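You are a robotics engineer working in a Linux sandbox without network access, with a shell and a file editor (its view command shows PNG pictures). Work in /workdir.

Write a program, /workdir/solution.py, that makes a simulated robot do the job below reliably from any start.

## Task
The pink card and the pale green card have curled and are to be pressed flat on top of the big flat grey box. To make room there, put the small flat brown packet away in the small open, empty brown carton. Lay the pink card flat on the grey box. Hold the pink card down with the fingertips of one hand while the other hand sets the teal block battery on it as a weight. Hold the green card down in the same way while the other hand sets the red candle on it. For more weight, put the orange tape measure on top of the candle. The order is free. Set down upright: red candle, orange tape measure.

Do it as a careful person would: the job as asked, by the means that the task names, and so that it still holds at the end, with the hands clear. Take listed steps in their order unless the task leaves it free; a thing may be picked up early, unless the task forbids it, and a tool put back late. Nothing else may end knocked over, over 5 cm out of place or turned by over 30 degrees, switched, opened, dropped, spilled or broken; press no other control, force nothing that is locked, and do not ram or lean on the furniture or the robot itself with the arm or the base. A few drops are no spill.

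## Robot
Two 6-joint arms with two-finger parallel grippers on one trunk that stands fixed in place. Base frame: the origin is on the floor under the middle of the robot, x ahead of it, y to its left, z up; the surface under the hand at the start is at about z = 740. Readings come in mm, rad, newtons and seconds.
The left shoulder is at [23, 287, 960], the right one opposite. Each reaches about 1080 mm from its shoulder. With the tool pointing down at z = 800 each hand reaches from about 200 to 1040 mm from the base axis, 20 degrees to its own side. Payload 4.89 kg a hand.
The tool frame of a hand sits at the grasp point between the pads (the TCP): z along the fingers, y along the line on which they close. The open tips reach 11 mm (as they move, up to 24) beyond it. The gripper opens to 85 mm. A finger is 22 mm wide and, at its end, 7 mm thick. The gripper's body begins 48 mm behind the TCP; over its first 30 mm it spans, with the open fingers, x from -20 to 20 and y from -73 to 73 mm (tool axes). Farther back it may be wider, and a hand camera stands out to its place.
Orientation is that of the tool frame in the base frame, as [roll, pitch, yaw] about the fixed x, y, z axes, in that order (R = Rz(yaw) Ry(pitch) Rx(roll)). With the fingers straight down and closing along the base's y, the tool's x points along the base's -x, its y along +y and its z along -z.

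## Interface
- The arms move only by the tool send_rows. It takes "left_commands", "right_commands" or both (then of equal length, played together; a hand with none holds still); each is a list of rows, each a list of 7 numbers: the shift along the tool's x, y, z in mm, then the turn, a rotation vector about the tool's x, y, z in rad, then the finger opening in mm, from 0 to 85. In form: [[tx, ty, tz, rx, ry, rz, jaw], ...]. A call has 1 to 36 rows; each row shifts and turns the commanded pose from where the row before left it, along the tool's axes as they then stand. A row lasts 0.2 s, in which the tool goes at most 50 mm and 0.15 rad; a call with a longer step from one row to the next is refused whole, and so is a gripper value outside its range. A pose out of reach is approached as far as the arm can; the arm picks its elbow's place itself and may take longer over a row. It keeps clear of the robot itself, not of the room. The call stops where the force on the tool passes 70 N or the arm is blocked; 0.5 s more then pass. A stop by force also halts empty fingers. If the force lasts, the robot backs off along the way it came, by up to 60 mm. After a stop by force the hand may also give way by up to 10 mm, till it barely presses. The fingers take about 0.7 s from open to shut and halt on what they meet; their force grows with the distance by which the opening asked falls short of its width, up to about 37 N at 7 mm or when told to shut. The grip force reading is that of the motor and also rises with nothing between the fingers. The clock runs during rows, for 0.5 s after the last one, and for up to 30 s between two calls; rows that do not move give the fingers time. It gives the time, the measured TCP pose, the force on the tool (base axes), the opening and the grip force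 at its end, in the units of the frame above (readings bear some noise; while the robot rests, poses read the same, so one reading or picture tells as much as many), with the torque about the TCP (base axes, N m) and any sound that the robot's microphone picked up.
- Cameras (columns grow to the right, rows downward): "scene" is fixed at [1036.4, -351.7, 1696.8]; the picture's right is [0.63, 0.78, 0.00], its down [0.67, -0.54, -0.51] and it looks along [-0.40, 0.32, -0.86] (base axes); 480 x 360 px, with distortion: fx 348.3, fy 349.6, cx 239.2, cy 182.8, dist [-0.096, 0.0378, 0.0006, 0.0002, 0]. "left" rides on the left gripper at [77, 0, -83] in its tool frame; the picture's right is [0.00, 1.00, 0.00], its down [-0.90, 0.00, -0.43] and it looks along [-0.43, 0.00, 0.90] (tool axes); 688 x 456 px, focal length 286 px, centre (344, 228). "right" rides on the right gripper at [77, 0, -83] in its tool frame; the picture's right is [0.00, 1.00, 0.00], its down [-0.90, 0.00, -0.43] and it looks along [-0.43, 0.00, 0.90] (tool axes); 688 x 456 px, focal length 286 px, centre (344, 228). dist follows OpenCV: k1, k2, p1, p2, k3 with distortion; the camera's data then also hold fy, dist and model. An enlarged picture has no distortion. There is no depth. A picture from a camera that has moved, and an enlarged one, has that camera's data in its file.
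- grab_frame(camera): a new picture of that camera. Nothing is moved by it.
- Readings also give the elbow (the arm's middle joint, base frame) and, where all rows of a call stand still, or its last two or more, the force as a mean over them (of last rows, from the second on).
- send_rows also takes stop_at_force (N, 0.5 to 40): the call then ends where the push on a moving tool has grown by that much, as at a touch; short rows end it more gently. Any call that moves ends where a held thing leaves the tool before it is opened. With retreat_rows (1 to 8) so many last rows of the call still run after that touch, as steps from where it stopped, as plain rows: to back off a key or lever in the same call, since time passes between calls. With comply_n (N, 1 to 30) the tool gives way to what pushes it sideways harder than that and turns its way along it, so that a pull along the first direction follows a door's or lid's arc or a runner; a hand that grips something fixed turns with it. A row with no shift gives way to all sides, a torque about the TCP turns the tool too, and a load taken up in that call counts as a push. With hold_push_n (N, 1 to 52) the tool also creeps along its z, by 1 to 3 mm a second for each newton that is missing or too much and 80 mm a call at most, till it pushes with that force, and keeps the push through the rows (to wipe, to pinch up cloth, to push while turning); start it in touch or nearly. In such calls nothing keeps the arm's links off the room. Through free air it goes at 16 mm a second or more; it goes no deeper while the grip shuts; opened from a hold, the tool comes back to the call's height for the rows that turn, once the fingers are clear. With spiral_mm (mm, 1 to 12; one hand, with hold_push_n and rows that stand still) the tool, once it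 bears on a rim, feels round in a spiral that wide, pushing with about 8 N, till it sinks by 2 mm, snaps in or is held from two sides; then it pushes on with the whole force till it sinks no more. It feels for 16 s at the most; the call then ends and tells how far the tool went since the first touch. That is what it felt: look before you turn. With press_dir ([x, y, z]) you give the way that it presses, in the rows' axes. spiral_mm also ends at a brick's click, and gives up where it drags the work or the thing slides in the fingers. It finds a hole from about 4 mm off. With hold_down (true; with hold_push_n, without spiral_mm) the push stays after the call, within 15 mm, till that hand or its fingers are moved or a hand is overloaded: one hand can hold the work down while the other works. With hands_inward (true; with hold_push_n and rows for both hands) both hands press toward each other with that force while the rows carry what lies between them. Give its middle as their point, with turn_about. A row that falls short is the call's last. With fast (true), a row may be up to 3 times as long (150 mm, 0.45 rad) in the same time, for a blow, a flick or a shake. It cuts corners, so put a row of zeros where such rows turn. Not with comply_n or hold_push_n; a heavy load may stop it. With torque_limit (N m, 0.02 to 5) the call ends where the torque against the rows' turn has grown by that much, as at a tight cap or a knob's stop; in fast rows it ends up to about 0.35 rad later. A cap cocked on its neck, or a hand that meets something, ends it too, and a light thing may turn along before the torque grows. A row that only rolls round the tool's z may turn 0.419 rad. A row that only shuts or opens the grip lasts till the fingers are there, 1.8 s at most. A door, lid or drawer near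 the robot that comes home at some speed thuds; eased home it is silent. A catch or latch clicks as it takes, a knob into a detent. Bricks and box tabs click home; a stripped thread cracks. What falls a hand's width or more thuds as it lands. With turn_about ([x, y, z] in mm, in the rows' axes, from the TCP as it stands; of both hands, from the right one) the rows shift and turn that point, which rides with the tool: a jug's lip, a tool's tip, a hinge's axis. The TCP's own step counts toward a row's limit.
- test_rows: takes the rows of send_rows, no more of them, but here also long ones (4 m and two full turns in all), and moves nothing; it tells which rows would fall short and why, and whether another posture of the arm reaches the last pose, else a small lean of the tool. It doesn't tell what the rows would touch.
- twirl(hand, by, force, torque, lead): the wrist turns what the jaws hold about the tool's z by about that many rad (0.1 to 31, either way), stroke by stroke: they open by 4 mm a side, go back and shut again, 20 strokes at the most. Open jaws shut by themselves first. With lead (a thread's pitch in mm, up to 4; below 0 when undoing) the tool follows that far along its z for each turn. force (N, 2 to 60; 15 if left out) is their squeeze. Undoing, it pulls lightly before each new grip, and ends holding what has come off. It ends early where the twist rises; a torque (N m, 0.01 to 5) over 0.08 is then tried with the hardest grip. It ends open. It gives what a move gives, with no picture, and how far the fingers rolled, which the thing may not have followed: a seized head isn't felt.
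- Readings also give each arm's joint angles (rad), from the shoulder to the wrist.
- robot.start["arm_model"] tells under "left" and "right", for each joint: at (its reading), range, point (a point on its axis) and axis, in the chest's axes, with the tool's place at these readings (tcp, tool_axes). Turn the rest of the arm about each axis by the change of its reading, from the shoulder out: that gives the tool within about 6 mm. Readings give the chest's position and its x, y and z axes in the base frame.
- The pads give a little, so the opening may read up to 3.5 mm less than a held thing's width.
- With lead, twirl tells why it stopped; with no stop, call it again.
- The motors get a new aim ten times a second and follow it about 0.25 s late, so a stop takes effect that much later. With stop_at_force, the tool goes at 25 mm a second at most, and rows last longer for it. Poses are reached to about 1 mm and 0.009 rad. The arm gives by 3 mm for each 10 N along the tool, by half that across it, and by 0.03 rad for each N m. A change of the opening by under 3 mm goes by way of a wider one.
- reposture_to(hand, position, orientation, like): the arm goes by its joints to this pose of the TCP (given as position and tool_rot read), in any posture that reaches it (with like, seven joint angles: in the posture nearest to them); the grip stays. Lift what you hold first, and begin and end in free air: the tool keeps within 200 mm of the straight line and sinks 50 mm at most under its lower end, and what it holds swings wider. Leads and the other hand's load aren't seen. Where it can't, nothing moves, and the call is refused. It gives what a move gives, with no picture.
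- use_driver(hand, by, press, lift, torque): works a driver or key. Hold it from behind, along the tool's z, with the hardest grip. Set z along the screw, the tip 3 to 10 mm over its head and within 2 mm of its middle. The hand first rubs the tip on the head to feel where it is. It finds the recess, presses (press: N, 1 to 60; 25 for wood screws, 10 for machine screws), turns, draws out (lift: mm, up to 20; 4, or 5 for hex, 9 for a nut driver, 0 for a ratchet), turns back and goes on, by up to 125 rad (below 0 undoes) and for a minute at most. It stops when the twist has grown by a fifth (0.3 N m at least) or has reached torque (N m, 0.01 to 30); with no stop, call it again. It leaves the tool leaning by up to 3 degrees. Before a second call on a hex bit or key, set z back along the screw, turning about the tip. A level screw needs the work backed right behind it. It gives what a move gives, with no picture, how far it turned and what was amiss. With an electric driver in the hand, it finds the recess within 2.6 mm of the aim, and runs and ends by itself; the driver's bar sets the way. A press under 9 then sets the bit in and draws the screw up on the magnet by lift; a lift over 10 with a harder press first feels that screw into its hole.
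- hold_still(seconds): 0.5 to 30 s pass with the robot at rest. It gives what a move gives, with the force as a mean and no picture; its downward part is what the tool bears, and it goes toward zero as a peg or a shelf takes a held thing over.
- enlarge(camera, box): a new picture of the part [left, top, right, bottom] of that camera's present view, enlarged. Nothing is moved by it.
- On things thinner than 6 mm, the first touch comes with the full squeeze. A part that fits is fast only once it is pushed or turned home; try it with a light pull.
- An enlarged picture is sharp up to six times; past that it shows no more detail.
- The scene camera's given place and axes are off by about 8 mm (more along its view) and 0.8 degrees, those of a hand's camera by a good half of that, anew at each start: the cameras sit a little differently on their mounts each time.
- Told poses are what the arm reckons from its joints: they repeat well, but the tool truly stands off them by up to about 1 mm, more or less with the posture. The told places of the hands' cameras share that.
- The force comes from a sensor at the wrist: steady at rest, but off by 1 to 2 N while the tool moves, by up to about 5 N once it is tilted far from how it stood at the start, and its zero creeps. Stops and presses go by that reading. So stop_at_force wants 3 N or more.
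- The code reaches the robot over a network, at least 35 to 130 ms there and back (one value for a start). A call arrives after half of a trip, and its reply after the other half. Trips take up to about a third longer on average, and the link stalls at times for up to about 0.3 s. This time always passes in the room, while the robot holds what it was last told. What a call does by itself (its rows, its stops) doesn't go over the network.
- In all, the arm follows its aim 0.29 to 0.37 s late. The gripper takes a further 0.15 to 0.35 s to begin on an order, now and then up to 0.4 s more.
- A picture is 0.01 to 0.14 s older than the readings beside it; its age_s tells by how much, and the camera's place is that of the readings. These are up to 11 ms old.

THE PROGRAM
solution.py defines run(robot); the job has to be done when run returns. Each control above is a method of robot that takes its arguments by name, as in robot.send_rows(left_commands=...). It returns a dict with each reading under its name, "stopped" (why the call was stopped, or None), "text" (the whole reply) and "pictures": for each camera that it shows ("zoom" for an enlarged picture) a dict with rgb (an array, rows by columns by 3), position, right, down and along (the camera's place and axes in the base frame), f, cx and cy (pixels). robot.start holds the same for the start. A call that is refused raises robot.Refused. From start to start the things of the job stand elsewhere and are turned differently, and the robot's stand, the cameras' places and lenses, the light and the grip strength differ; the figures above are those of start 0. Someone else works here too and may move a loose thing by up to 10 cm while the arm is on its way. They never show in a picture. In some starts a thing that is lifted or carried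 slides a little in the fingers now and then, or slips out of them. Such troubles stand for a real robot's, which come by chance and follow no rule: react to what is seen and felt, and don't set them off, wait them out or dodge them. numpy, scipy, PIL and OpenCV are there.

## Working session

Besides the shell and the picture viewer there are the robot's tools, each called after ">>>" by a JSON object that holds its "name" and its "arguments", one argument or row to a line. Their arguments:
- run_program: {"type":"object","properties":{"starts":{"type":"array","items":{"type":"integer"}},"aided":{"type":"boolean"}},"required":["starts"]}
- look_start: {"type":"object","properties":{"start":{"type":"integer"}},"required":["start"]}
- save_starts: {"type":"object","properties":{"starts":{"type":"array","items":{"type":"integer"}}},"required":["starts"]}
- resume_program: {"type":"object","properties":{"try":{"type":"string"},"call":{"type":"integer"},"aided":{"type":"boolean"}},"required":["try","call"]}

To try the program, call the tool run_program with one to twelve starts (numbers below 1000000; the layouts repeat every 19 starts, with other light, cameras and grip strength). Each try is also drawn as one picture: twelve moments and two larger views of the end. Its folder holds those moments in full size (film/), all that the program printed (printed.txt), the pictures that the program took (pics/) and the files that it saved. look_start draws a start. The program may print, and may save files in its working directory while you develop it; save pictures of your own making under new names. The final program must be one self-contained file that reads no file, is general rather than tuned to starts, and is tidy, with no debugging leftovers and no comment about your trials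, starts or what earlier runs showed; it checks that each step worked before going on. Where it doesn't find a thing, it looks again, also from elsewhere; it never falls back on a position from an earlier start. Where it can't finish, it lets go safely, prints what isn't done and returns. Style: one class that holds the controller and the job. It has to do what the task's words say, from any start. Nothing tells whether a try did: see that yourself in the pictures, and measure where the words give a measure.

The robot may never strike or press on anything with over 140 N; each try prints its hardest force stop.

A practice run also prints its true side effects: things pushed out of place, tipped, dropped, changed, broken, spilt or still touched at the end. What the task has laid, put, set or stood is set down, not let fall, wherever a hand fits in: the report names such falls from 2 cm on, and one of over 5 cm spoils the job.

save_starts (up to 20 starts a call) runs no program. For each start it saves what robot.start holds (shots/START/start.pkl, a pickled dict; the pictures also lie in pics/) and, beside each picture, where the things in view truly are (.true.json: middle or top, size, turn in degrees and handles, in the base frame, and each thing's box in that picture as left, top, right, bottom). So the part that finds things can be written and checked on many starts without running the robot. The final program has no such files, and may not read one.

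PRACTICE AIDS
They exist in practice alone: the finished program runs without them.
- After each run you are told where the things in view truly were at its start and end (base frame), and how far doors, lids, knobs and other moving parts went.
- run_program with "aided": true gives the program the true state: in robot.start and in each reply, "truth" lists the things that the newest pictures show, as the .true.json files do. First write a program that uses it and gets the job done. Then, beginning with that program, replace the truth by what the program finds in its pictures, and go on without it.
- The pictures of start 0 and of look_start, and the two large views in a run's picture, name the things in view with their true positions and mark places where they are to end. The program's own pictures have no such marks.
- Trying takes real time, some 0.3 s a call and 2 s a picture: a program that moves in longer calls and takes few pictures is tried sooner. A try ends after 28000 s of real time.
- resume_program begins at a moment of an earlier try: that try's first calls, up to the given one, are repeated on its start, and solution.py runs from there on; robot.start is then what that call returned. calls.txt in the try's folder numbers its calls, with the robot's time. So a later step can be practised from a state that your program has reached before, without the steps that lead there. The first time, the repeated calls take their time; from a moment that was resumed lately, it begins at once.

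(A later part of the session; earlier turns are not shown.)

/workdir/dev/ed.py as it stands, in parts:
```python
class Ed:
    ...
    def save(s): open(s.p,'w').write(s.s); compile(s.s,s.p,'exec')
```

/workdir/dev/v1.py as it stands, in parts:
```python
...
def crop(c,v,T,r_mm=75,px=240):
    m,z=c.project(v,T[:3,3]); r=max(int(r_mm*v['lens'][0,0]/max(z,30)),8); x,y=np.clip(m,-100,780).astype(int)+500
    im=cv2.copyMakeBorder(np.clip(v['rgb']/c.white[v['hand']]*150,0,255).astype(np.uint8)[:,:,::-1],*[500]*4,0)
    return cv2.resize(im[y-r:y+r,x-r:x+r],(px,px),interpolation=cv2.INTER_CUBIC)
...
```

```bash
cd /workdir; cat dev/tail.py; cat dev/lg.sh; cat dev/harness_card.py; ls runs | tail -12; ls runs/018_start9 runs/018_start9/film | head -60
```

```text
# ---- development logging
import time as _time, pickle as _pickle, traceback as _tb
np.set_printoptions(precision=2, suppress=True, linewidth=200)
_NAMES = {'packet': 'flat packet', 'pink card': 'index card', 'green card': 'green index card', 'battery': 'teal nine volt battery', 'candle': 'red pillar candle', 'tape measure': 'orange tape measure'}
_LOG = open('log.txt', 'w')
_STATE = dict(depth=0, calls=0, truth={})


def _fmt(a):
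    if isinstance(a, np.ndarray) and a.shape == (4, 4):
        return '<%s y%.0f z%s>' % (a[:3, 3].round(1).tolist(), np.degrees(np.arctan2(a[1, 0], a[0, 0])), a[:3, 2].round(2).tolist())
    if isinstance(a, np.ndarray): return str(a) if a.size <= 6 else 'A'
    if isinstance(a, (float, np.floating)): return '%.2f' % a
    if isinstance(a, (list, tuple)): return '[' + ','.join(_fmt(x) for x in a[:8]) + ']' if not (a and isinstance(a[0], dict)) else '%dv' % len(a)
    if isinstance(a, dict) or callable(a): return '.'
    return str(a)


def _log(c, *a):
    print('%6.1f #%-3d %s%s' % (c.reading['time'], _STATE['calls'], ' ' * _STATE['depth'], ' '.join(map(str, a))), file=_LOG, flush=True)


def _wrap(name, after=None, quiet=False):
    inner = getattr(CardPresser, name)

    def outer(c, *a, **k):
        if not quiet: _log(c, name, *[_fmt(x) for x in a])
        _STATE['depth'] += 1
        try: r = inner(c, *a, **k)
        except Exception as ex:
            if not getattr(ex, 'told', 0): _log(c, '!!', name, repr(ex), '' if isinstance(ex, RuntimeError) else _tb.format_exc()); ex.told = 1
            raise
        finally: _STATE['depth'] -= 1
        if after: _log(c, '=' + name, after(c, a, r))
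        return r
    setattr(CardPresser, name, outer)


def _true(n):
    t = _STATE['truth'].get(_NAMES.get(n))
    return ' TRUE %s y%s t%s' % (t.get('centre'), t.get('yaw'), t.get('tilt')) if t else ''


def _hand(c, h): return '%s %s gap %.1f F%s' % (h, _fmt(c.tool(h)), c.gap(h), c.reading[h + '_force'])


def _dump(c, a, r):
    _pickle.dump({k: v for k, v in c.__dict__.items() if k not in ('robot', 'reading', 'clutter')} | dict(heights=(c.clutter == 0).sum(2).astype(np.uint8)), open('state%d.pkl' % _STATE['calls'], 'wb'))
    return ' '.join(n + _fmt(p) for n, p in c.at.items()) + ' box' + _fmt(c.box) + ' carton' + _fmt(c.carton)


for _n in ('stow_packet', 'lay_card', 'weight_card', 'top_candle', 'take', 'carry', 'find', 'make_way', 'look_round', 'put_back', 'drag', 'inspect', 'work_on'):
    if hasattr(CardPresser, _n): _wrap(_n)
_wrap('understand', _dump)
_wrap('settle', lambda c, a, r: _fmt(r), True)
_wrap('travel', lambda c, a, r: _hand(c, a[0]) + ' q%s' % c.joints(a[0]), True)
_wrap('watch', lambda c, a, r: r, True)
_wrap('track', lambda c, a, r: '%s %s %s' % (a[0], bool(r), _fmt(c.at.get(a[0]))) + _true(a[0]) + ' [%.2f]' % r, True)
_wrap('check_grasp', lambda c, a, r: _fmt(c.tool(a[0]) @ inv(c.held[a[0]][1])) + _true(c.held[a[0]][0]) + ' ' + _STATE.get('scores', ''), True)
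_wrap('track_carton', lambda c, a, r: _fmt(c.carton), True)
_wrap('track_box', lambda c, a, r: _fmt(c.box), True)
_wrap('set_jaw', lambda c, a, r: '%s ' % _fmt(a[1]) + _hand(c, a[0]), True)
_wrap('touch_down', lambda c, a, r: _fmt(r) + ' ' + _hand(c, a[0]), True)
_wrap('hold_down', lambda c, a, r: _hand(c, a[0]), True)
_fit = CardPresser.fit


def _fit2(c, *a, **k):
    r = _fit(c, *a, **k); _STATE['scores'] = '[%.2f]' % r[0]; return r


CardPresser.fit = _fit2


class _Spy:
    def __init__(s, robot): s.r = robot; s.start = robot.start; s.Refused = robot.Refused

    def __getattr__(s, name):
        def call(**k):
            _STATE['calls'] += 1
            r = getattr(s.r, name)(**k)
            t = r.get('truth') or []
            for x in (t['things'] if isinstance(t, dict) else t): _STATE['truth'][x['name']] = x
            if r.get('stopped') or 'sound' in r.get('text', '').lower() or 'thud' in r.get('text', ''): _log(s.c, '  stop:', r.get('stopped'), '|', [l for l in r['text'].split('\n') if 'sound' in l.lower() or 'thud' in l])
            if name != 'grab_frame': print(_STATE['calls'], name, {a: b for a, b in k.items() if 'commands' not in a}, r['text'].replace('\n', ' '), file=_TEXT, flush=True)
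            return r
        return call


_TEXT = open('texts.txt', 'w')


def run(robot):
    spy = _Spy(robot); spy.c = c = CardPresser(spy)
    try: c.do_job()
    except Exception: print(_tb.format_exc())
    _log(c, 'end cpu', _time.process_time())
# usage: lg.sh dir from to   (call numbers)
awk -v a=$2 -v b=$3 '{n=substr($2,2)+0; if(n>=a&&n<=b)print}' /workdir/runs/$1/log.txt | sed -e 's/; the commanded pose.*|/ |/' -e 's/the force on the tool changed by as much as was asked/force/' -e 's/ z\[-\?0.0, -\?0.0, 1.0\]//g' -e 's/\([0-9]\)\.0\([],]\)/\1\2/g' -e 's/^ *[0-9.]* //' -e 's/  */ /g' -e 's/ F\[[^]]*\]//' | grep -v -e '=watch' -e '=settle 0' | cut -c1-${4:-170}


_pick = CardPresser.pick
def _pick2(c, name, *a, **k):
    hand = _pick(c, name, *a, **k)
    if name == 'pink card' and not _STATE.get('dropped'):
        _STATE['dropped'] = 1
        c0 = c.origin[name][:3, 3]; key = (int(round((c0[0] - 385) / 50)), int(round(c0[1] / 50)))
        spot = SPOTS[key]
        goal = {'green': c.at['green card'][:2, 3] + (-40, 0)}.get(spot) if isinstance(spot, str) else c0[:2] + spot
        now = c.loads()[name][:2, 3]
        c.make_way(OTHER[hand]); c.line(hand, shift(z=25.0) @ c.tool(hand))
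        c.line(hand, shift(*goal - now) @ c.tool(hand), 15.0)
        print('let go at', c.loads()[name][:3, 3].round())
        c.at[name], c.held[hand] = shift(*goal, 831 if c.on_box((*goal, 0)) else 741), None
        c.set_jaw(hand, 30); c.line(hand, c.tool(hand) @ shift(z=-30.0), 10.0)
        raise RuntimeError('harness: card let go')
    return hand
CardPresser.pick = _pick2
_due = CardPresser.due
CardPresser.due = lambda c, n: n == 'pink card' and _due(c, n)
CardPresser.inspect = lambda c: None
017_start109
017_start111
017_start113
017_start96
017_start97
017_start99
018_start1
018_start12
018_start2
018_start3
018_start5
018_start9
runs/018_start9:
calls.txt
film
film.png
log.txt
pics
printed.txt
solution.py
state33.pkl
texts.txt

runs/018_start9/film:
00_0s.png
01_17s.png
02_59s.png
03_80s.png
04_96s.png
05_118s.png
06_135s.png
07_169s.png
08_200s.png
09_244s.png
10_278s.png
11_327s.png
```

```bash
cd /workdir/dev; cat ../runs/018_start9/printed.txt; cut -c1-220 ../runs/018_start9/log.txt | tail -120
```

```text
let go at [ 607. -209.  930.]
harness: card let go
there is no clear way to do the next step
Not in place: packet, battery, candle, tape measure
 112.2 #65       =touch_down -0.14 right <[626.3, -259.2, 766.2] y60 z[0.0, 0.0, -1.0]> gap 0.0 F[0.3, 0.4, 1.9]
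 118.3 #66      =hold_down right <[419.2, -369.4, 766.2] y60 z[0.0, 0.0, -1.0]> gap 0.0 F[0.9, 2.0, 6.4]
 119.6 #67     find pink card
 122.3 #68       =travel right <[419.7, -409.9, 888.0] y120 z[0.0, 0.0, -1.0]> gap 85.0 F[0.4, 0.6, 0.1] q[-0.36 -0.16  2.42  2.26  1.57  0.69]
 122.3 #68      =watch right
 122.3 #69      =track pink card True <[430.6, -345.4, 741.0] y180 z[0.0, 0.0, 1.0]> [0.40]
 124.1 #70       =travel right <[426.0, -338.8, 877.3] y120 z[0.21, -0.37, -0.91]> gap 85.0 F[0.1, 0.8, 0.5] q[ 0.11 -0.02  2.49  2.64  1.97  1.12]
 124.1 #70      =watch right
 124.1 #71      =track pink card True <[430.6, -345.5, 741.0] y180 z[0.0, 0.0, 1.0]> [0.79]
 124.1 #71     drag pink card .
 126.8 #72      =travel right <[430.9, -345.2, 816.2] y105 z[0.01, -0.0, -1.0]> gap 0.0 F[0.0, 0.2, 0.9] q[-0.16  0.08  2.47  2.56  1.57  1.14]
 126.8 #74       =track pink card True <[431.1, -345.6, 741.0] y180 z[0.0, 0.0, 1.0]> [0.34]
 126.8 #74      =settle 0.54
 130.4 #77          stop: stopped in row 8 (right hand): the force on the tool changed by as much as was asked; the commanded pose now lies on the row's line, as far along as the tool got | []
 132.5 #77       =touch_down -0.04 right <[430.7, -345.4, 766.3] y105 z[-0.0, -0.0, -1.0]> gap 0.0 F[0.1, 0.0, 1.7]
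 135.2 #78      =hold_down right <[393.3, -345.4, 766.0] y105 z[0.0, -0.0, -1.0]> gap 0.0 F[2.4, 0.5, 6.6]
 136.5 #79     find pink card
 137.9 #80       =travel right <[418.6, -389.4, 888.0] y120 z[0.0, -0.0, -1.0]> gap 85.0 F[-0.1, 0.3, 0.2] q[-0.3  -0.16  2.43  2.27  1.57  0.74]
 137.9 #80      =watch right
 137.9 #81      =track pink card True <[400.8, -345.8, 741.0] y180 z[0.0, 0.0, 1.0]> [0.40]
 144.4 #82       =travel right <[405.2, -352.7, 877.2] y-60 z[-0.21, 0.36, -0.91]> gap 85.0 F[0.9, -0.8, 0.5] q[-0.4  -0.05  2.32  1.92  1.31 -2.54]
 144.4 #82      =watch right
 144.4 #83      =track pink card True <[401.0, -345.6, 741.0] y179 z[0.0, 0.0, 1.0]> [0.79]
 151.1 #84     =travel right <[337.9, -427.5, 771.5] y169 z[0.17, 0.88, -0.45]> gap 25.2 F[1.3, -1.4, 0.4] q[-1.17  0.41  2.54  1.92  1.06 -1.28]
 156.9 #85       =travel left <[449.6, -345.3, 888.0] y180 z[-0.0, 0.0, -1.0]> gap 85.0 F[-0.1, 0.2, 0.0] q[0.94 1.02 0.69 1.7  1.57 0.94]
 156.9 #85      =watch left
 156.9 #86      =track pink card True <[446.5, -289.4, 741.0] y180 z[0.0, 0.0, 1.0]> [0.40]
 156.9 #86      find pink card
 156.9 #86         make_way left [[-0.13 -0.13  2.39  2.27  1.57  1.96]]
 168.7 #88        =travel right <[421.5, -332.2, 887.3] y60 z[-0.0, 0.0, -1.0]> gap 84.8 F[0.0, -0.1, 0.6] q[-0.13 -0.13  2.39  2.27  1.57  1.96]
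 168.7 #88       =watch right
 168.7 #89       =track pink card True <[447.2, -288.2, 741.0] y180 z[0.0, 0.0, 1.0]> [0.39]
 175.2 #90        =travel right <[443.1, -296.1, 877.7] y-120 z[0.21, 0.37, -0.91]> gap 84.8 F[0.1, -1.2, 0.0] q[-0.31 -0.12  2.54  2.52  1.15 -1.34]
 175.2 #90       =watch right
 175.2 #91       =track pink card True <[446.9, -288.2, 741.0] y180 z[0.0, 0.0, 1.0]> [0.79]
 187.0 #94       =travel left <[577.1, -212.9, 962.1] y30 z[-0.61, -0.35, -0.71]> gap 85.0 F[0.3, -0.5, -2.3] q[ 0.53  1.06  0.49  1.09  0.91 -2.24]
 187.0 #94      =watch left
 187.0 #95      =track pink card True <[444.9, -286.1, 741.0] y-180 z[0.0, 0.0, 1.0]> [0.40]
 187.0 #95      =track pink card True <[446.5, -287.9, 741.0] y180 z[0.0, 0.0, 1.0]> [1.17]
 187.0 #95     =settle 73.45
 187.0 #95     !! take RuntimeError('there is no clear way to do the next step') 
 187.0 #95  work_on pink card . 2
 187.0 #95   find pink card
 193.6 #96     =travel right <[421.9, -330.8, 887.3] y60 z[0.0, 0.0, -1.0]> gap 84.8 F[-0.1, 0.2, -0.1] q[-0.13 -0.13  2.4   2.27  1.57  1.96]
 193.6 #96    =watch right
 193.6 #97    =track pink card True <[447.2, -288.5, 741.0] y180 z[0.0, 0.0, 1.0]> [0.40]
 200.1 #98     =travel right <[443.6, -295.9, 877.3] y-120 z[0.21, 0.36, -0.91]> gap 84.8 F[0.0, -0.8, -0.5] q[-0.3  -0.12  2.54  2.52  1.15 -1.32]
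 200.1 #98    =watch right
 200.1 #99    =track pink card True <[446.8, -288.0, 741.0] y180 z[0.0, 0.0, 1.0]> [0.79]
 201.3 #100    =travel left <[555.6, -225.5, 937.2] y30 z[-0.61, -0.35, -0.71]> gap 85.0 F[0.1, -1.0, -2.0] q[ 0.56  1.02  0.64  1.22  0.9  -2.21]
 201.3 #100   =watch left
 201.3 #101   =track pink card True <[446.2, -287.8, 741.0] y-180 z[0.0, 0.0, 1.0]> [1.16]
 201.3 #101  lay_card
 201.3 #101   find pink card
 207.8 #102     =travel right <[420.9, -330.7, 887.6] y60 z[0.01, 0.0, -1.0]> gap 84.8 F[-0.4, 0.2, 0.3] q[-0.13 -0.13  2.4   2.27  1.57  1.97]
 207.8 #102    =watch right
 207.8 #103    =track pink card True <[447.0, -288.1, 741.0] y180 z[0.0, 0.0, 1.0]> [0.39]
 214.2 #104     =travel right <[443.2, -295.9, 877.6] y-120 z[0.21, 0.36, -0.91]> gap 84.8 F[-0.3, -1.0, -0.1] q[-0.3  -0.12  2.54  2.52  1.15 -1.32]
 214.2 #104    =watch right
 214.2 #105    =track pink card True <[446.8, -288.2, 741.0] y-180 z[0.0, 0.0, 1.0]> [0.79]
 214.2 #105   take pink card . .
 214.2 #105    drag pink card .
 217.6 #106     =travel right <[447.4, -288.5, 816.3] y-105 z[-0.0, 0.0, -1.0]> gap 0.0 F[-0.1, -0.5, 0.6] q[-0.01  0.15  2.39  2.54  1.57 -1.32]
 217.6 #108      =track pink card True <[446.1, -287.3, 741.0] y180 z[0.0, 0.0, 1.0]> [0.68]
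 217.6 #108     =settle 1.19
 221.2 #111         stop: stopped in row 8 (right hand): the force on the tool changed by as much as was asked; the commanded pose now lies on the row's line, as far along as the tool got | []
 223.3 #111      =touch_down 0.06 right <[446.6, -287.4, 766.4] y-105 z[-0.0, 0.0, -1.0]> gap 0.0 F[0.4, 0.2, 0.6]
 226.4 #112     =hold_down right <[392.0, -287.5, 766.3] y-105 z[0.0, 0.0, -1.0]> gap 0.0 F[2.5, 0.4, 6.8]
 227.8 #113    find pink card
 231.8 #114      =travel right <[435.5, -312.6, 888.6] y150 z[0.0, 0.0, -1.0]> gap 84.8 F[0.0, 0.0, 0.1] q[-0.07 -0.08  2.35  2.28  1.57  0.45]
 231.8 #114     =watch right
 231.8 #115     =track pink card True <[400.3, -288.5, 741.0] y180 z[0.0, 0.0, 1.0]> [0.40]
 237.5 #116      =travel right <[404.2, -295.6, 877.5] y-60 z[-0.22, 0.37, -0.9]> gap 84.8 F[0.8, -0.4, 0.0] q[-0.25 -0.04  2.32  1.96  1.26 -2.4 ]
 237.5 #116     =watch right
 237.5 #117     =track pink card True <[400.6, -288.5, 741.0] y180 z[0.0, 0.0, 1.0]> [0.77]
 244.1 #118    =travel right <[349.2, -372.8, 770.3] y-180 z[-0.0, 0.89, -0.45]> gap 25.2 F[1.1, -1.8, -0.1] q[-0.94  0.42  2.52  1.93  1.02 -1.25]
 245.2 #119      =travel left <[529.9, -213.3, 961.3] y30 z[-0.61, -0.35, -0.71]> gap 85.0 F[0.4, -0.7, -1.7] q[ 0.56  0.91  0.78  1.26  0.9  -2.21]
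 245.2 #119     =watch left
 245.2 #120     =track pink card True <[398.3, -286.6, 741.0] y-180 z[0.0, 0.0, 1.0]> [0.40]
 245.2 #120     =track pink card True <[446.8, -287.9, 741.0] y-0 z[0.0, 0.0, 1.0]> [0.70]
 252.0 #122      =travel left <[372.2, -157.6, 962.0] y120 z[0.35, -0.62, -0.71]> gap 85.0 F[1.4, 2.0, 0.0] q[ 0.8   0.34  2.1   3.2   1.39 -0.17]
 252.0 #122     =watch left
 252.0 #123     =track pink card True <[398.4, -289.0, 741.0] y0 z[0.0, 0.0, 1.0]> [0.40]
 252.0 #123     find pink card
 256.5 #124       =travel right <[423.0, -332.5, 888.5] y120 z[0.0, 0.0, -1.0]> gap 85.0 F[0.2, -0.3, 0.3] q[-0.13 -0.13  2.39  2.27  1.57  0.92]
 256.5 #124      =watch right
 256.5 #125      =track pink card True <[400.5, -288.3, 741.0] y-0 z[0.0, 0.0, 1.0]> [0.40]
 262.1 #126       =travel right <[400.8, -297.3, 876.8] y-90 z[-0.0, 0.42, -0.91]> gap 85.0 F[0.6, -0.8, 0.6] q[-0.34 -0.17  2.49  2.16  1.16 -1.94]
 262.1 #126      =watch right
 262.1 #127      =track pink card True <[400.5, -288.3, 741.0] y-0 z[0.0, 0.0, 1.0]> [0.79]
 265.5 #129      =travel left <[400.4, -138.2, 962.2] y90 z[0.01, -0.7, -0.71]> gap 85.0 F[0.7, 1.1, -1.1] q[ 0.59  0.32  2.04  2.88  0.95 -0.81]
 265.5 #129     =watch left
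 265.5 #130     =track pink card True <[397.8, -288.3, 741.0] y-0 z[0.0, 0.0, 1.0]> [0.40]
 265.5 #130     =track pink card True <[400.1, -288.3, 741.0] y-0 z[0.0, 0.0, 1.0]> [1.17]
 265.5 #130    =settle 0.47
 270.6 #131    =travel right <[348.4, -372.3, 770.7] y-180 z[-0.0, 0.9, -0.45]> gap 25.2 F[1.0, -1.5, 0.0] q[-0.94  0.42  2.51  1.92  1.02 -1.26]
 274.6 #132      =travel left <[413.6, -280.0, 895.1] y30 z[-0.37, -0.21, -0.9]> gap 85.0 F[0.0, -0.4, -0.7] q[ 0.8   0.8   1.11  1.79  1.15 -1.85]
 274.6 #132     =watch left
 274.6 #133     =track pink card True <[399.5, -285.8, 741.0] y-0 z[0.0, 0.0, 1.0]> [0.40]
 274.6 #133     =track pink card True <[399.7, -287.8, 741.0] y-0 z[0.0, 0.0, 1.0]> [1.49]
 274.6 #133    =settle 0.73
 279.8 #136    =set_jaw -15.00 right <[348.7, -335.8, 753.6] y180 z[0.01, 0.9, -0.44]> gap 3.9 F[1.0, -2.4, 5.2]
 282.5 #137   carry right . .
 282.5 #137     make_way left A
 300.1 #140    =travel right <[762.7, 45.5, 927.9] y180 z[0.01, 0.86, -0.52]> gap 2.3 F[0.5, -1.4, 0.1] q[0.17 0.84 1.33 2.47 0.57 0.34]
 303.7 #141       =travel left <[754.3, 121.9, 1156.4] y90 z[-0.0, -0.42, -0.91]> gap 85.0 F[0.5, 0.7, 0.1] q[ 0.09  0.55  0.9   1.49  1.14 -1.47]
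 303.7 #141      =watch left
 303.7 #142      =track green card True <[811.6, -46.1, 830.5] y90 z[0.0, 0.0, 1.0]> [0.12]
 303.7 #142     =track_box <[753.4, 23.7, 830.0] y0 z[0.0, 0.0, 1.0]>
 303.7 #142     =check_grasp <[813.6, 88.2, 899.8] y-0 z[-0.0, 0.55, 0.84]> [0.32]
 303.7 #142    =settle 1.83
 309.2 #145   =set_jaw 20.00 right <[762.6, 44.8, 882.5] y180 z[0.01, 0.86, -0.51]> gap 20.0 F[0.7, -1.7, -0.2]
 314.5 #148   find pink card
 314.5 #148      make_way right [[ 0.31  0.84  0.79  1.63  1.57 -1.78]]
 321.1 #150     =travel left <[787.9, 45.0, 978.3] y60 z[-0.0, -0.0, -1.0]> gap 85.0 F[0.6, 0.3, 0.2] q[ 0.31  0.84  0.79  1.62  1.57 -1.78]
 321.1 #150    =watch left
 321.1 #151    =track pink card True <[809.9, 93.2, 831.0] y-7 z[0.0, 0.0, 1.0]> [0.38]
 321.1 #151 make_way left
 325.5 #152 make_way right
 326.5 #153 end cpu 50.603380426
```

View /workdir/runs/018_start9/film.png

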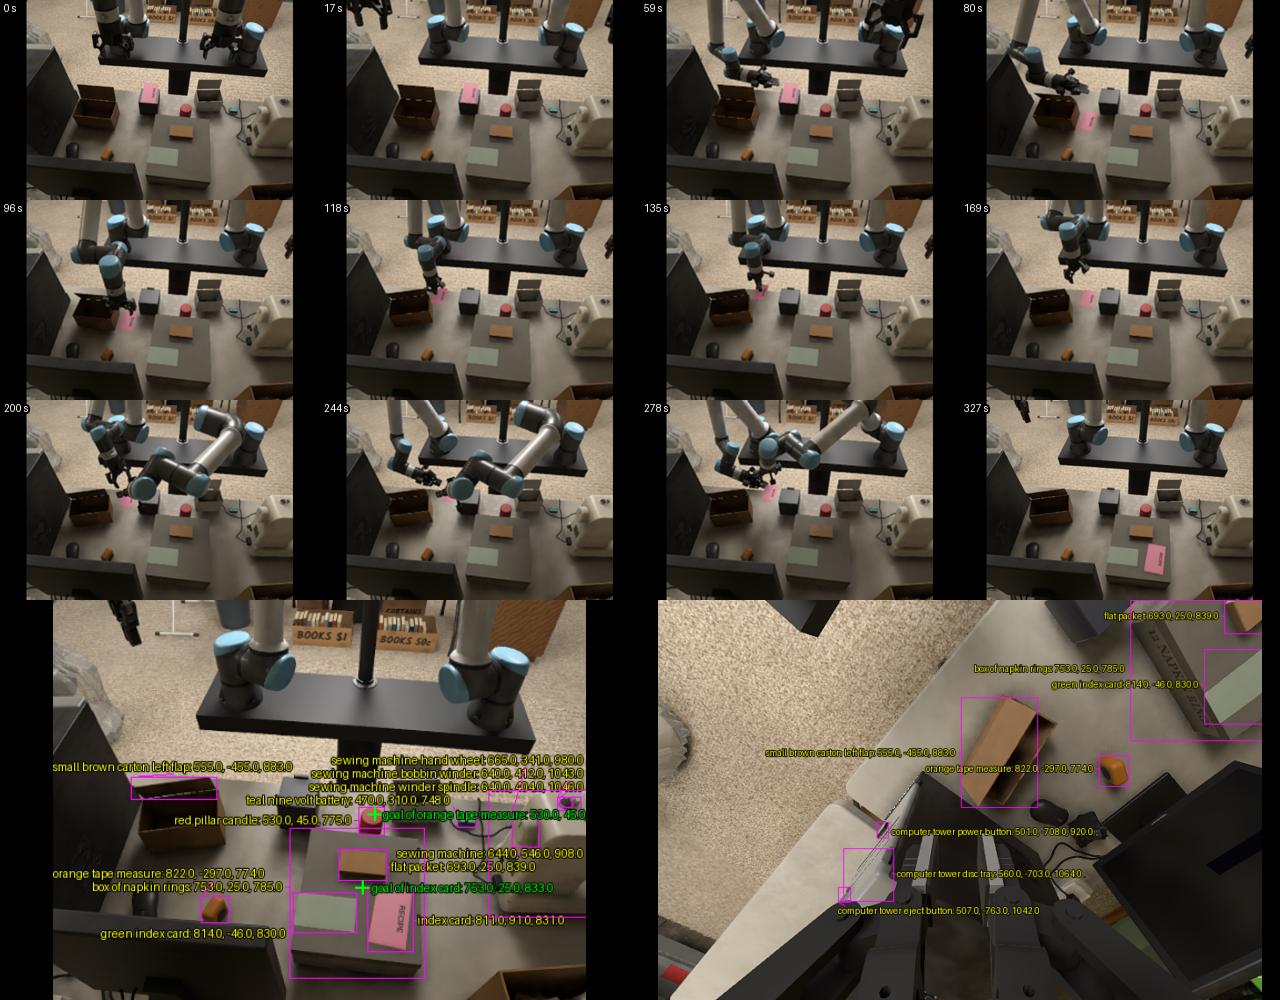

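```bash
cd /workdir/dev; bash lg.sh 018_start9 33 66 200; sed -n 1,5p ../runs/018_start9/calls.txt
```

```text
#33 understand 20v
#33 =understand packet<[695.2, 24.2, 839] y90> pink card<[484.8, -149.2, 856.4] y0 z[0.07, 0.03, 1]> green card<[813.4, -46.3, 830.5] y89> battery<[469.5, 308.7, 748.5] y91> candle<[529, 44.6, 775] y0
#33 work_on pink card . 0
#33 lay_card
#33 find pink card
#34 =travel right <[527.8, -123.7, 1004.1] y-150 z[0, -0, -1]> gap 85.0 q[ 0.32 0.16 1.76 1.92 1.57 -0.2 ]
#35 =track pink card True <[485, -150.7, 858.2] y-0 z[0.11, -0.01, 0.99]> [0.40]
#36 =travel right <[592.5, -88.3, 912.6] y-150 z[-0.62, -0.35, -0.7]> gap 85.0 q[ 0.38 0.9 0.86 0.97 1.67 -0.1 ]
#37 =track pink card True <[485.7, -149.8, 854.8] y0 z[0.1, 0.02, 0.99]> [0.75]
#37 take pink card . .
#38 =travel right <[423.7, -239.7, 861.6] y170 z[0.17, 0.99, -0.01]> gap 24.7 q[-0.6 0.46 2.4 1.32 0.43 -1.45]
#39 =travel left <[450, -91.3, 995.8] y120 z[0.35, -0.61, -0.71]> gap 85.0 q[ 0.58 0.23 2.1 3.07 1.25 -0.34]
#40 =track pink card True <[482.2, -149, 853.6] y-0 z[0.12, 0.02, 0.99]> [0.37]
#40 =track pink card True <[484.6, -150.2, 852.5] y-0 z[0.12, 0.03, 0.99]> [1.07]
#40 =settle 1.15
#43 =set_jaw -15.00 right <[429.2, -200.6, 861.8] y170 z[0.17, 0.98, -0.03]> gap 2.3
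#44 make_way left
#48 stop: None | ['heard: thud']
#48 =set_jaw 30 right <[552.2, -260.1, 941.2] y170 z[0.17, 0.98, -0.04]> gap 29.9
#49 !! take RuntimeError('harness: card let go') 
#49 work_on pink card . 1
#49 find pink card
#50 =travel right <[653.3, -185.1, 888] y-150 z[0, -0, -1]> gap 85.0 q[ 0.17 0.47 1.66 2.13 1.57 -0.36]
#51 =track pink card True <[599.7, -257, 741] y-5> [0.31]
#52 =travel right <[685.4, -207.4, 835.1] y-150 z[-0.37, -0.21, -0.91]> gap 85.0 q[ 0.18 0.79 1.22 1.59 1.71 -0.32]
#53 =track pink card True <[599.7, -256.9, 741] y-5> [0.71]
#54 =travel right <[555.9, -282.4, 967.8] y-150 z[0.37, 0.21, -0.91]> gap 85.0 q[-0.12 -0.04 2.24 2.56 1.32 -0.59]
#55 =track pink card True <[599.6, -256.9, 741] y-5> [1.02]
#55 lay_card
#55 find pink card
#56 =travel right <[649.7, -256.4, 887.5] y-180 z[0, -0, -1]> gap 85.0 q[0.05 0.42 1.75 2.16 1.57 0.05]
#57 =track pink card True <[599.3, -256.8, 741] y-5> [0.39]
#58 =travel right <[685.1, -207.3, 835.7] y-150 z[-0.36, -0.21, -0.91]> gap 85.0 q[ 0.18 0.79 1.22 1.59 1.71 -0.31]
#59 =track pink card True <[599.4, -256.9, 741] y-5> [0.79]
#59 take pink card . .
#59 drag pink card .
#60 =travel right <[625.6, -259.6, 816] y60 z[-0, 0, -1]> gap 0.0 q[0.04 0.48 1.88 2.36 1.57 2.14]
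#62 =track pink card True <[600.2, -256.8, 741] y-5> [0.31]
#65 stop: stopped in row 9 (right hand): force | []
#65 =touch_down -0.14 right <[626.3, -259.2, 766.2] y60 z[0, 0, -1]> gap 0.0
#66 =hold_down right <[419.2, -369.4, 766.2] y60 z[0, 0, -1]> gap 0.0
1 1.5 s send_rows
2 1.6 s grab_frame
3 1.6 s grab_frame
4 3.4 s send_rows
5 3.5 s grab_frame
```

```bash
cd /workdir/dev; python - <<'E'
from PIL import Image
import glob
fs=sorted(glob.glob('../runs/018_start9/film/*.png'))
ims=[Image.open(fs[i]) for i in (2,3,4,5,6,11)]
print(ims[0].size)
W,H=ims[0].size
ims=[im.crop((0,int(H*.1),int(W*.55),int(H*.85))).resize((int(W*.55*1.7),int(H*.75*1.7)),Image.LANCZOS) for im in ims]
w,h=ims[0].size
o=Image.new('RGB',(w*3,h*2))
for i,im in enumerate(ims): o.paste(im,(i%3*w,i//3*h))
o.save('a.png')
E
sed -n '/^4[4-9] /p;/^6[5-7] /p' ../runs/018_start9/texts.txt | cut -c1-700
```

```text
(640, 400)
44 send_rows {} time: 70.1 left_position: [450.4, -91.3, 995.7] left_tool_rot: [-3.133, 0.78, 2.098] left_force: [1.3, 2.0, 0.6] left_moment: [-0.21, 0.19, -0.17] left_finger_gap: 85.3 left_finger_force: 0.1 left_joint angles: [0.585, 0.234, 0.0, 2.103, 3.061, 1.246, -0.339] left_elbow: [138.0, 359.9, 1373.0] right_position: [429.1, -200.8, 915.7] right_tool_rot: [1.603, -0.118, 2.964] right_force: [1.0, -1.7, -0.2] right_moment: [-0.05, 0.08, 0.16] right_finger_gap: 2.3 right_finger_force: 37.1 right_joint angles: [-0.48, 0.258, 0.0, 2.405, 1.197, 0.307, -1.353] right_elbow: [159.1, -464.0, 1370.9] right joints allow a turn about the tool's z of: [4.363, -1.745] chest position: [-0.0, 0.0, 
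45 send_rows {} time: 74.6 left_position: [478.0, 470.8, 1138.0] left_tool_rot: [-3.133, 0.005, 3.142] left_force: [0.1, -0.3, 0.6] left_moment: [0.05, 0.01, -0.01] left_finger_gap: 85.3 left_finger_force: 0.0 left_joint angles: [-0.45, -0.223, 0.0, 1.778, 1.559, 1.56, -0.45] left_elbow: [-20.8, 373.0, 1375.0] right_position: [429.3, -201.1, 915.6] right_tool_rot: [1.611, -0.115, 2.964] right_force: [1.6, -1.6, -0.2] right_moment: [-0.05, 0.09, 0.26] right_finger_gap: 2.3 right_finger_force: 37.3 right_joint angles: [-0.48, 0.25, 0.0, 2.41, 1.218, 0.309, -1.332] right_elbow: [156.0, -461.9, 1371.9] left joints allow a turn about the tool's z of: [2.618, -3.491] chest position: [-0.0, 0.0, 96
46 send_rows {} time: 75.7 left_position: [478.1, 470.7, 1138.0] left_tool_rot: [-3.136, 0.004, 3.142] left_force: [-0.1, -0.2, 0.4] left_moment: [0.02, -0.01, -0.01] left_finger_gap: 85.3 left_finger_force: 0.0 left_joint angles: [-0.449, -0.222, 0.0, 1.778, 1.559, 1.564, -0.449] left_elbow: [-20.8, 373.0, 1375.0] right_position: [429.5, -201.5, 941.1] right_tool_rot: [1.611, -0.115, 2.964] right_force: [1.5, -1.4, -0.1] right_moment: [-0.07, 0.09, 0.22] right_finger_gap: 2.3 right_finger_force: 37.1 right_joint angles: [-0.48, 0.173, 0.0, 2.393, 1.126, 0.307, -1.332] right_elbow: [128.0, -446.9, 1379.0] right joints allow a turn about the tool's z of: [4.363, -1.745] chest position: [-0.0,
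47 send_rows {} time: 78.4 left_position: [477.0, 471.2, 1138.5] left_tool_rot: [-3.136, 0.005, 3.142] left_force: [0.5, 0.6, 0.1] left_moment: [-0.1, 0.06, 0.0] left_finger_gap: 85.3 left_finger_force: 0.0 left_joint angles: [-0.449, -0.222, 0.0, 1.778, 1.559, 1.564, -0.449] left_elbow: [-20.8, 373.0, 1375.0] right_position: [552.1, -259.7, 940.3] right_tool_rot: [1.609, -0.118, 2.963] right_force: [0.9, -1.2, 0.2] right_moment: [-0.12, 0.09, 0.14] right_finger_gap: 2.3 right_finger_force: 36.7 right_joint angles: [-0.468, 0.419, 0.0, 2.023, 1.002, 0.297, -1.326] right_elbow: [216.9, -492.0, 1348.1] right joints allow a turn about the tool's z of: [4.363, -1.745] the right forearm leant on 
48 send_rows {} time: 79.7 left_position: [476.5, 471.4, 1138.6] left_tool_rot: [-3.136, 0.005, 3.142] left_force: [0.7, 0.6, 0.3] left_mean force: [0.57, 0.64, 0.33] left_moment: [-0.08, 0.1, -0.01] left_finger_gap: 85.3 left_finger_force: 0.0 left_joint angles: [-0.449, -0.222, 0.0, 1.778, 1.559, 1.564, -0.449] left_elbow: [-20.8, 373.0, 1375.0] right_position: [552.2, -260.1, 941.2] right_tool_rot: [1.609, -0.12, 2.963] right_force: [1.3, -1.6, -0.1] right_mean force: [1.09, -1.55, 0.05] right_moment: [-0.07, 0.08, 0.2] right_finger_gap: 29.9 right_finger_force: 0.0 right_joint angles: [-0.469, 0.421, 0.0, 2.021, 0.997, 0.298, -1.328] right_elbow: [218.0, -492.1, 1348.1] right joints allo
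49 send_rows {} time: 81.2 left_position: [477.4, 471.2, 1138.3] left_tool_rot: [-3.136, 0.005, 3.142] left_force: [0.7, -0.1, 0.2] left_moment: [0.02, 0.11, -0.02] left_finger_gap: 85.3 left_finger_force: 0.2 left_joint angles: [-0.449, -0.222, 0.0, 1.778, 1.559, 1.564, -0.449] left_elbow: [-20.8, 373.0, 1375.0] right_position: [548.8, -289.8, 942.2] right_tool_rot: [1.609, -0.118, 2.964] right_force: [1.1, -1.3, -0.3] right_moment: [-0.04, 0.1, 0.18] right_finger_gap: 29.9 right_finger_force: 0.0 right_joint angles: [-0.532, 0.422, 0.0, 2.009, 0.967, 0.361, -1.351] right_elbow: [213.9, -503.0, 1348.0] right joints allow a turn about the tool's z of: [4.363, -1.571] the right forearm leant 
65 send_rows {'stop_at_force': 4} time: 112.2 left_position: [478.1, 470.7, 1138.1] left_tool_rot: [-3.136, 0.004, 3.142] left_force: [0.7, -0.3, 0.3] left_moment: [0.05, 0.09, 0.0] left_finger_gap: 85.3 left_finger_force: 0.1 left_joint angles: [-0.449, -0.222, 0.0, 1.778, 1.559, 1.564, -0.449] left_elbow: [-20.8, 373.0, 1375.0] right_position: [626.3, -259.2, 766.2] right_tool_rot: [3.14, -0.005, 1.042] right_force: [0.3, 0.4, 1.9] right_moment: [-0.07, 0.03, 0.01] right_finger_gap: 0.0 right_finger_force: 32.4 right_joint angles: [0.045, 0.574, 0.0, 1.904, 2.484, 1.567, 2.145] right_elbow: [290.0, -402.1, 1316.8] right joints allow a turn about the tool's z of: [0.873, -5.061] chest posit
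66 send_rows {'hold_push_n': 7, 'hold_down': True, 'press_dir': [-0.004999979166692707, -0.001592633008366847, 0.9999862317694347]} time: 118.3 left_position: [478.0, 470.7, 1138.1] left_tool_rot: [-3.136, 0.004, 3.142] left_force: [0.6, 0.6, -0.2] left_moment: [-0.09, 0.08, -0.01] left_finger_gap: 85.3 left_finger_force: 0.0 left_joint angles: [-0.449, -0.222, 0.0, 1.778, 1.557, 1.564, -0.449] left_elbow: [-20.8, 373.0, 1375.0] right_position: [419.2, -369.4, 766.2] right_tool_rot: [3.142, -0.003, 1.042] right_force: [0.9, 2.0, 6.4] right_still pressing with: 7 right_moment: [0.0, -0.06, 0.01] right_finger_gap: 0.0 right_finger_force: 33.2 right_joint angles: [-0.241, 0.229, 0.0, 2.546, 2.7
67 send_rows {} time: 119.6 left_position: [478.1, 470.6, 1138.0] left_tool_rot: [-3.136, 0.004, 3.142] left_force: [0.0, 0.0, -0.2] left_moment: [0.01, 0.0, -0.01] left_finger_gap: 85.3 left_finger_force: 0.1 left_joint angles: [-0.449, -0.222, 0.0, 1.778, 1.557, 1.564, -0.449] left_elbow: [-20.8, 373.0, 1375.0] right_position: [418.6, -369.3, 815.0] right_tool_rot: [3.141, -0.002, 1.042] right_force: [-0.1, 0.6, 0.5] right_moment: [-0.09, -0.01, 0.0] right_finger_gap: 0.0 right_finger_force: 34.6 right_joint angles: [-0.239, 0.049, 0.0, 2.512, 2.562, 1.569, 1.861] right_elbow: [82.0, -418.1, 1384.2] right joints allow a turn about the tool's z of: [1.047, -4.887] chest position: [-0.0, 0.1
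```

```bash
cd /workdir; grep -o "^[0-9]* \|the [a-z]* [a-z ]* leant on[^.]*\." runs/018_start9/texts.txt | grep -B1 leant; echo; grep -l "leant" runs/*/texts.txt; for f in $(grep -l "leant" runs/*/texts.txt); do echo $f; grep "leant" $f | sed -e 's/^\([0-9]*\) .*\(the [a-z]* [a-z ]* leant on.\{0,140\}\).*/\1 \2/' | head -5; done
```

```text
47 
the right forearm leant on something, up to 49 N chest position: [-0.
48 
the right forearm leant on something, up to 51 N chest position: [-1.
49 
the right forearm leant on something, up to 51 N chest position: [-0.
50 
the right forearm leant on something, up to 23 N chest position: [0.

runs/006_start11/texts.txt
runs/006_start8/texts.txt
runs/008_start30/texts.txt
runs/008_start33/texts.txt
runs/010_start46/texts.txt
runs/010_start49/texts.txt
runs/017_start107/texts.txt
runs/018_start9/texts.txt
runs/006_start11/texts.txt
125 the left forearm leant on something, up to 16 N chest position: [-0.1, 0.0, 959.9] chest axes: [[1.0, 0.0, 0.0002], [0.0, 1.0, 0.0], [-0.0002, 0.0, 1.0]]
126 the left forearm leant on something, up to 33 N chest position: [-0.4, 0.1, 959.9] chest axes: [[1.0, 0.0, 0.0006], [0.0, 1.0, -0.0001], [-0.0006, 0.0001, 1.0]] hard
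127 the left forearm leant on something, up to 26 N chest position: [0.2, 0.0, 959.9] chest axes: [[1.0, 0.0, -0.0001], [0.0, 1.0, 0.0], [0.0001, 0.0, 1.0]] hardest pres
153 the left forearm leant on something, up to 4 N chest position: [0.1, 0.0, 959.9] chest axes: [[1.0, 0.0, 0.0], [0.0, 1.0, 0.0], [0.0, 0.0, 1.0]] hardest press of bas
164 the left forearm leant on something, up to 75 N chest position: [0.1, 0.0, 959.9] chest axes: [[1.0, 0.0, 0.0], [0.0, 1.0, 0.0], [0.0, 0.0, 1.0]] hardest press of ba
runs/006_start8/texts.txt
193 the right forearm leant on something, up to 23 N chest position: [-0.0, 0.2, 960.0] chest axes: [[1.0, 0.0, 0.0002], [0.0, 1.0, -0.0001], [-0.0002, 0.0001, 1.0]] stop
196 the right forearm leant on something, up to 40 N chest position: [-0.0, 0.2, 960.0] chest axes: [[1.0, 0.0, 0.0001], [0.0, 1.0, -0.0001], [-0.0001, 0.0001, 1.0]] stop
199 the right forearm leant on something, up to 19 N chest position: [-0.0, 0.2, 960.0] chest axes: [[1.0, 0.0, 0.0001], [0.0, 1.0, -0.0001], [-0.0001, 0.0001, 1.0]] stop
202 the right forearm leant on something, up to 24 N chest position: [-0.0, 0.2, 960.0] chest axes: [[1.0, 0.0, 0.0001], [0.0, 1.0, -0.0001], [-0.0001, 0.0001, 1.0]] stop
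205 the right forearm leant on something, up to 7 N chest position: [0.1, 0.2, 960.0] chest axes: [[1.0, 0.0, 0.0001], [0.0, 1.0, -0.0002], [-0.0001, 0.0002, 1.0]] stops 
runs/008_start30/texts.txt
167 the left forearm leant on something, up to 77 N chest position: [-0.1, 0.1, 960.0] chest axes: [[1.0, 0.0001, 0.0001], [-0.0001, 1.0, 0.0], [-0.0001, 0.0, 1.0]] hard
244 the left forearm leant on something, up to 42 N chest position: [-0.5, -1.1, 959.9] chest axes: [[1.0, -0.0001, 0.0005], [0.0001, 1.0, 0.0014], [-0.0005, -0.0014, 1.
245 the left forearm leant on something, up to 43 N chest position: [-0.0, -1.0, 959.9] chest axes: [[1.0, 0.0, -0.0001], [0.0, 1.0, 0.0012], [0.0001, -0.0012, 1.0]] har
246 the left forearm leant on something, up to 41 N chest position: [0.1, 0.1, 960.0] chest axes: [[1.0, 0.0, -0.0001], [0.0, 1.0, -0.0001], [0.0001, 0.0001, 1.0]] harde
runs/008_start33/texts.txt
64 the right upper arm leant on something, up to 5 N chest position: [-0.1, 0.1, 960.0] chest axes: [[1.0, 0.0, 0.0], [0.0, 1.0, 0.0], [0.0, 0.0, 1.0]]
runs/010_start46/texts.txt
112 the right forearm leant on something, up to 38 N chest position: [0.0, 0.1, 960.0] chest axes: [[1.0, 0.0, 0.0], [0.0, 1.0, -0.0001], [0.0, 0.0001, 1.0]] stops so far
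113 the right forearm leant on something, up to 15 N chest position: [0.0, 0.1, 960.0] chest axes: [[1.0, 0.0, 0.0], [0.0, 1.0, -0.0001], [0.0, 0.0001, 1.0]] stops so far
runs/010_start49/texts.txt
118 the left forearm leant on something, up to 80 N chest position: [-0.1, 0.0, 960.1] chest axes: [[1.0, 0.0001, 0.0001], [-0.0001, 1.0, 0.0], [-0.0001, 0.0, 1.0]] hard
runs/017_start107/texts.txt
133 the right forearm leant on something, up to 22 N chest position: [-0.8, -0.1, 960.2] chest axes: [[1.0, 0.0, 0.0007], [0.0, 1.0, 0.0002], [-0.0007, -0.0002, 1.0]]
134 the right forearm leant on something, up to 24 N chest position: [-0.7, -0.1, 960.2] chest axes: [[1.0, 0.0, 0.0006], [0.0, 1.0, 0.0002], [-0.0006, -0.0002, 1.0]]
135 the right forearm leant on something, up to 20 N chest position: [-0.2, -0.0, 960.0] chest axes: [[1.0, 0.0, -0.0001], [0.0, 1.0, 0.0], [0.0001, 0.0, 1.0]]
runs/018_start9/texts.txt
47 the right forearm leant on something, up to 49 N chest position: [-0.9, 0.1, 959.9] chest axes: [[1.0, 0.0, 0.0011], [0.0, 1.0, -0.0003], [-0.0011, 0.0003, 1.0]] hard
48 the right forearm leant on something, up to 51 N chest position: [-1.3, 0.3, 959.9] chest axes: [[1.0, 0.0, 0.0016], [0.0, 1.0, -0.0005], [-0.0016, 0.0005, 1.0]] hear
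49 the right forearm leant on something, up to 51 N chest position: [-0.5, 0.2, 959.9] chest axes: [[1.0, 0.0, 0.0007], [0.0, 1.0, -0.0003], [-0.0007, 0.0003, 1.0]] hard
50 the right forearm leant on something, up to 23 N chest position: [0.1, 0.2, 959.9] chest axes: [[1.0, 0.0001, -0.0001], [-0.0001, 1.0, -0.0001], [0.0001, 0.0001, 1.0]
```

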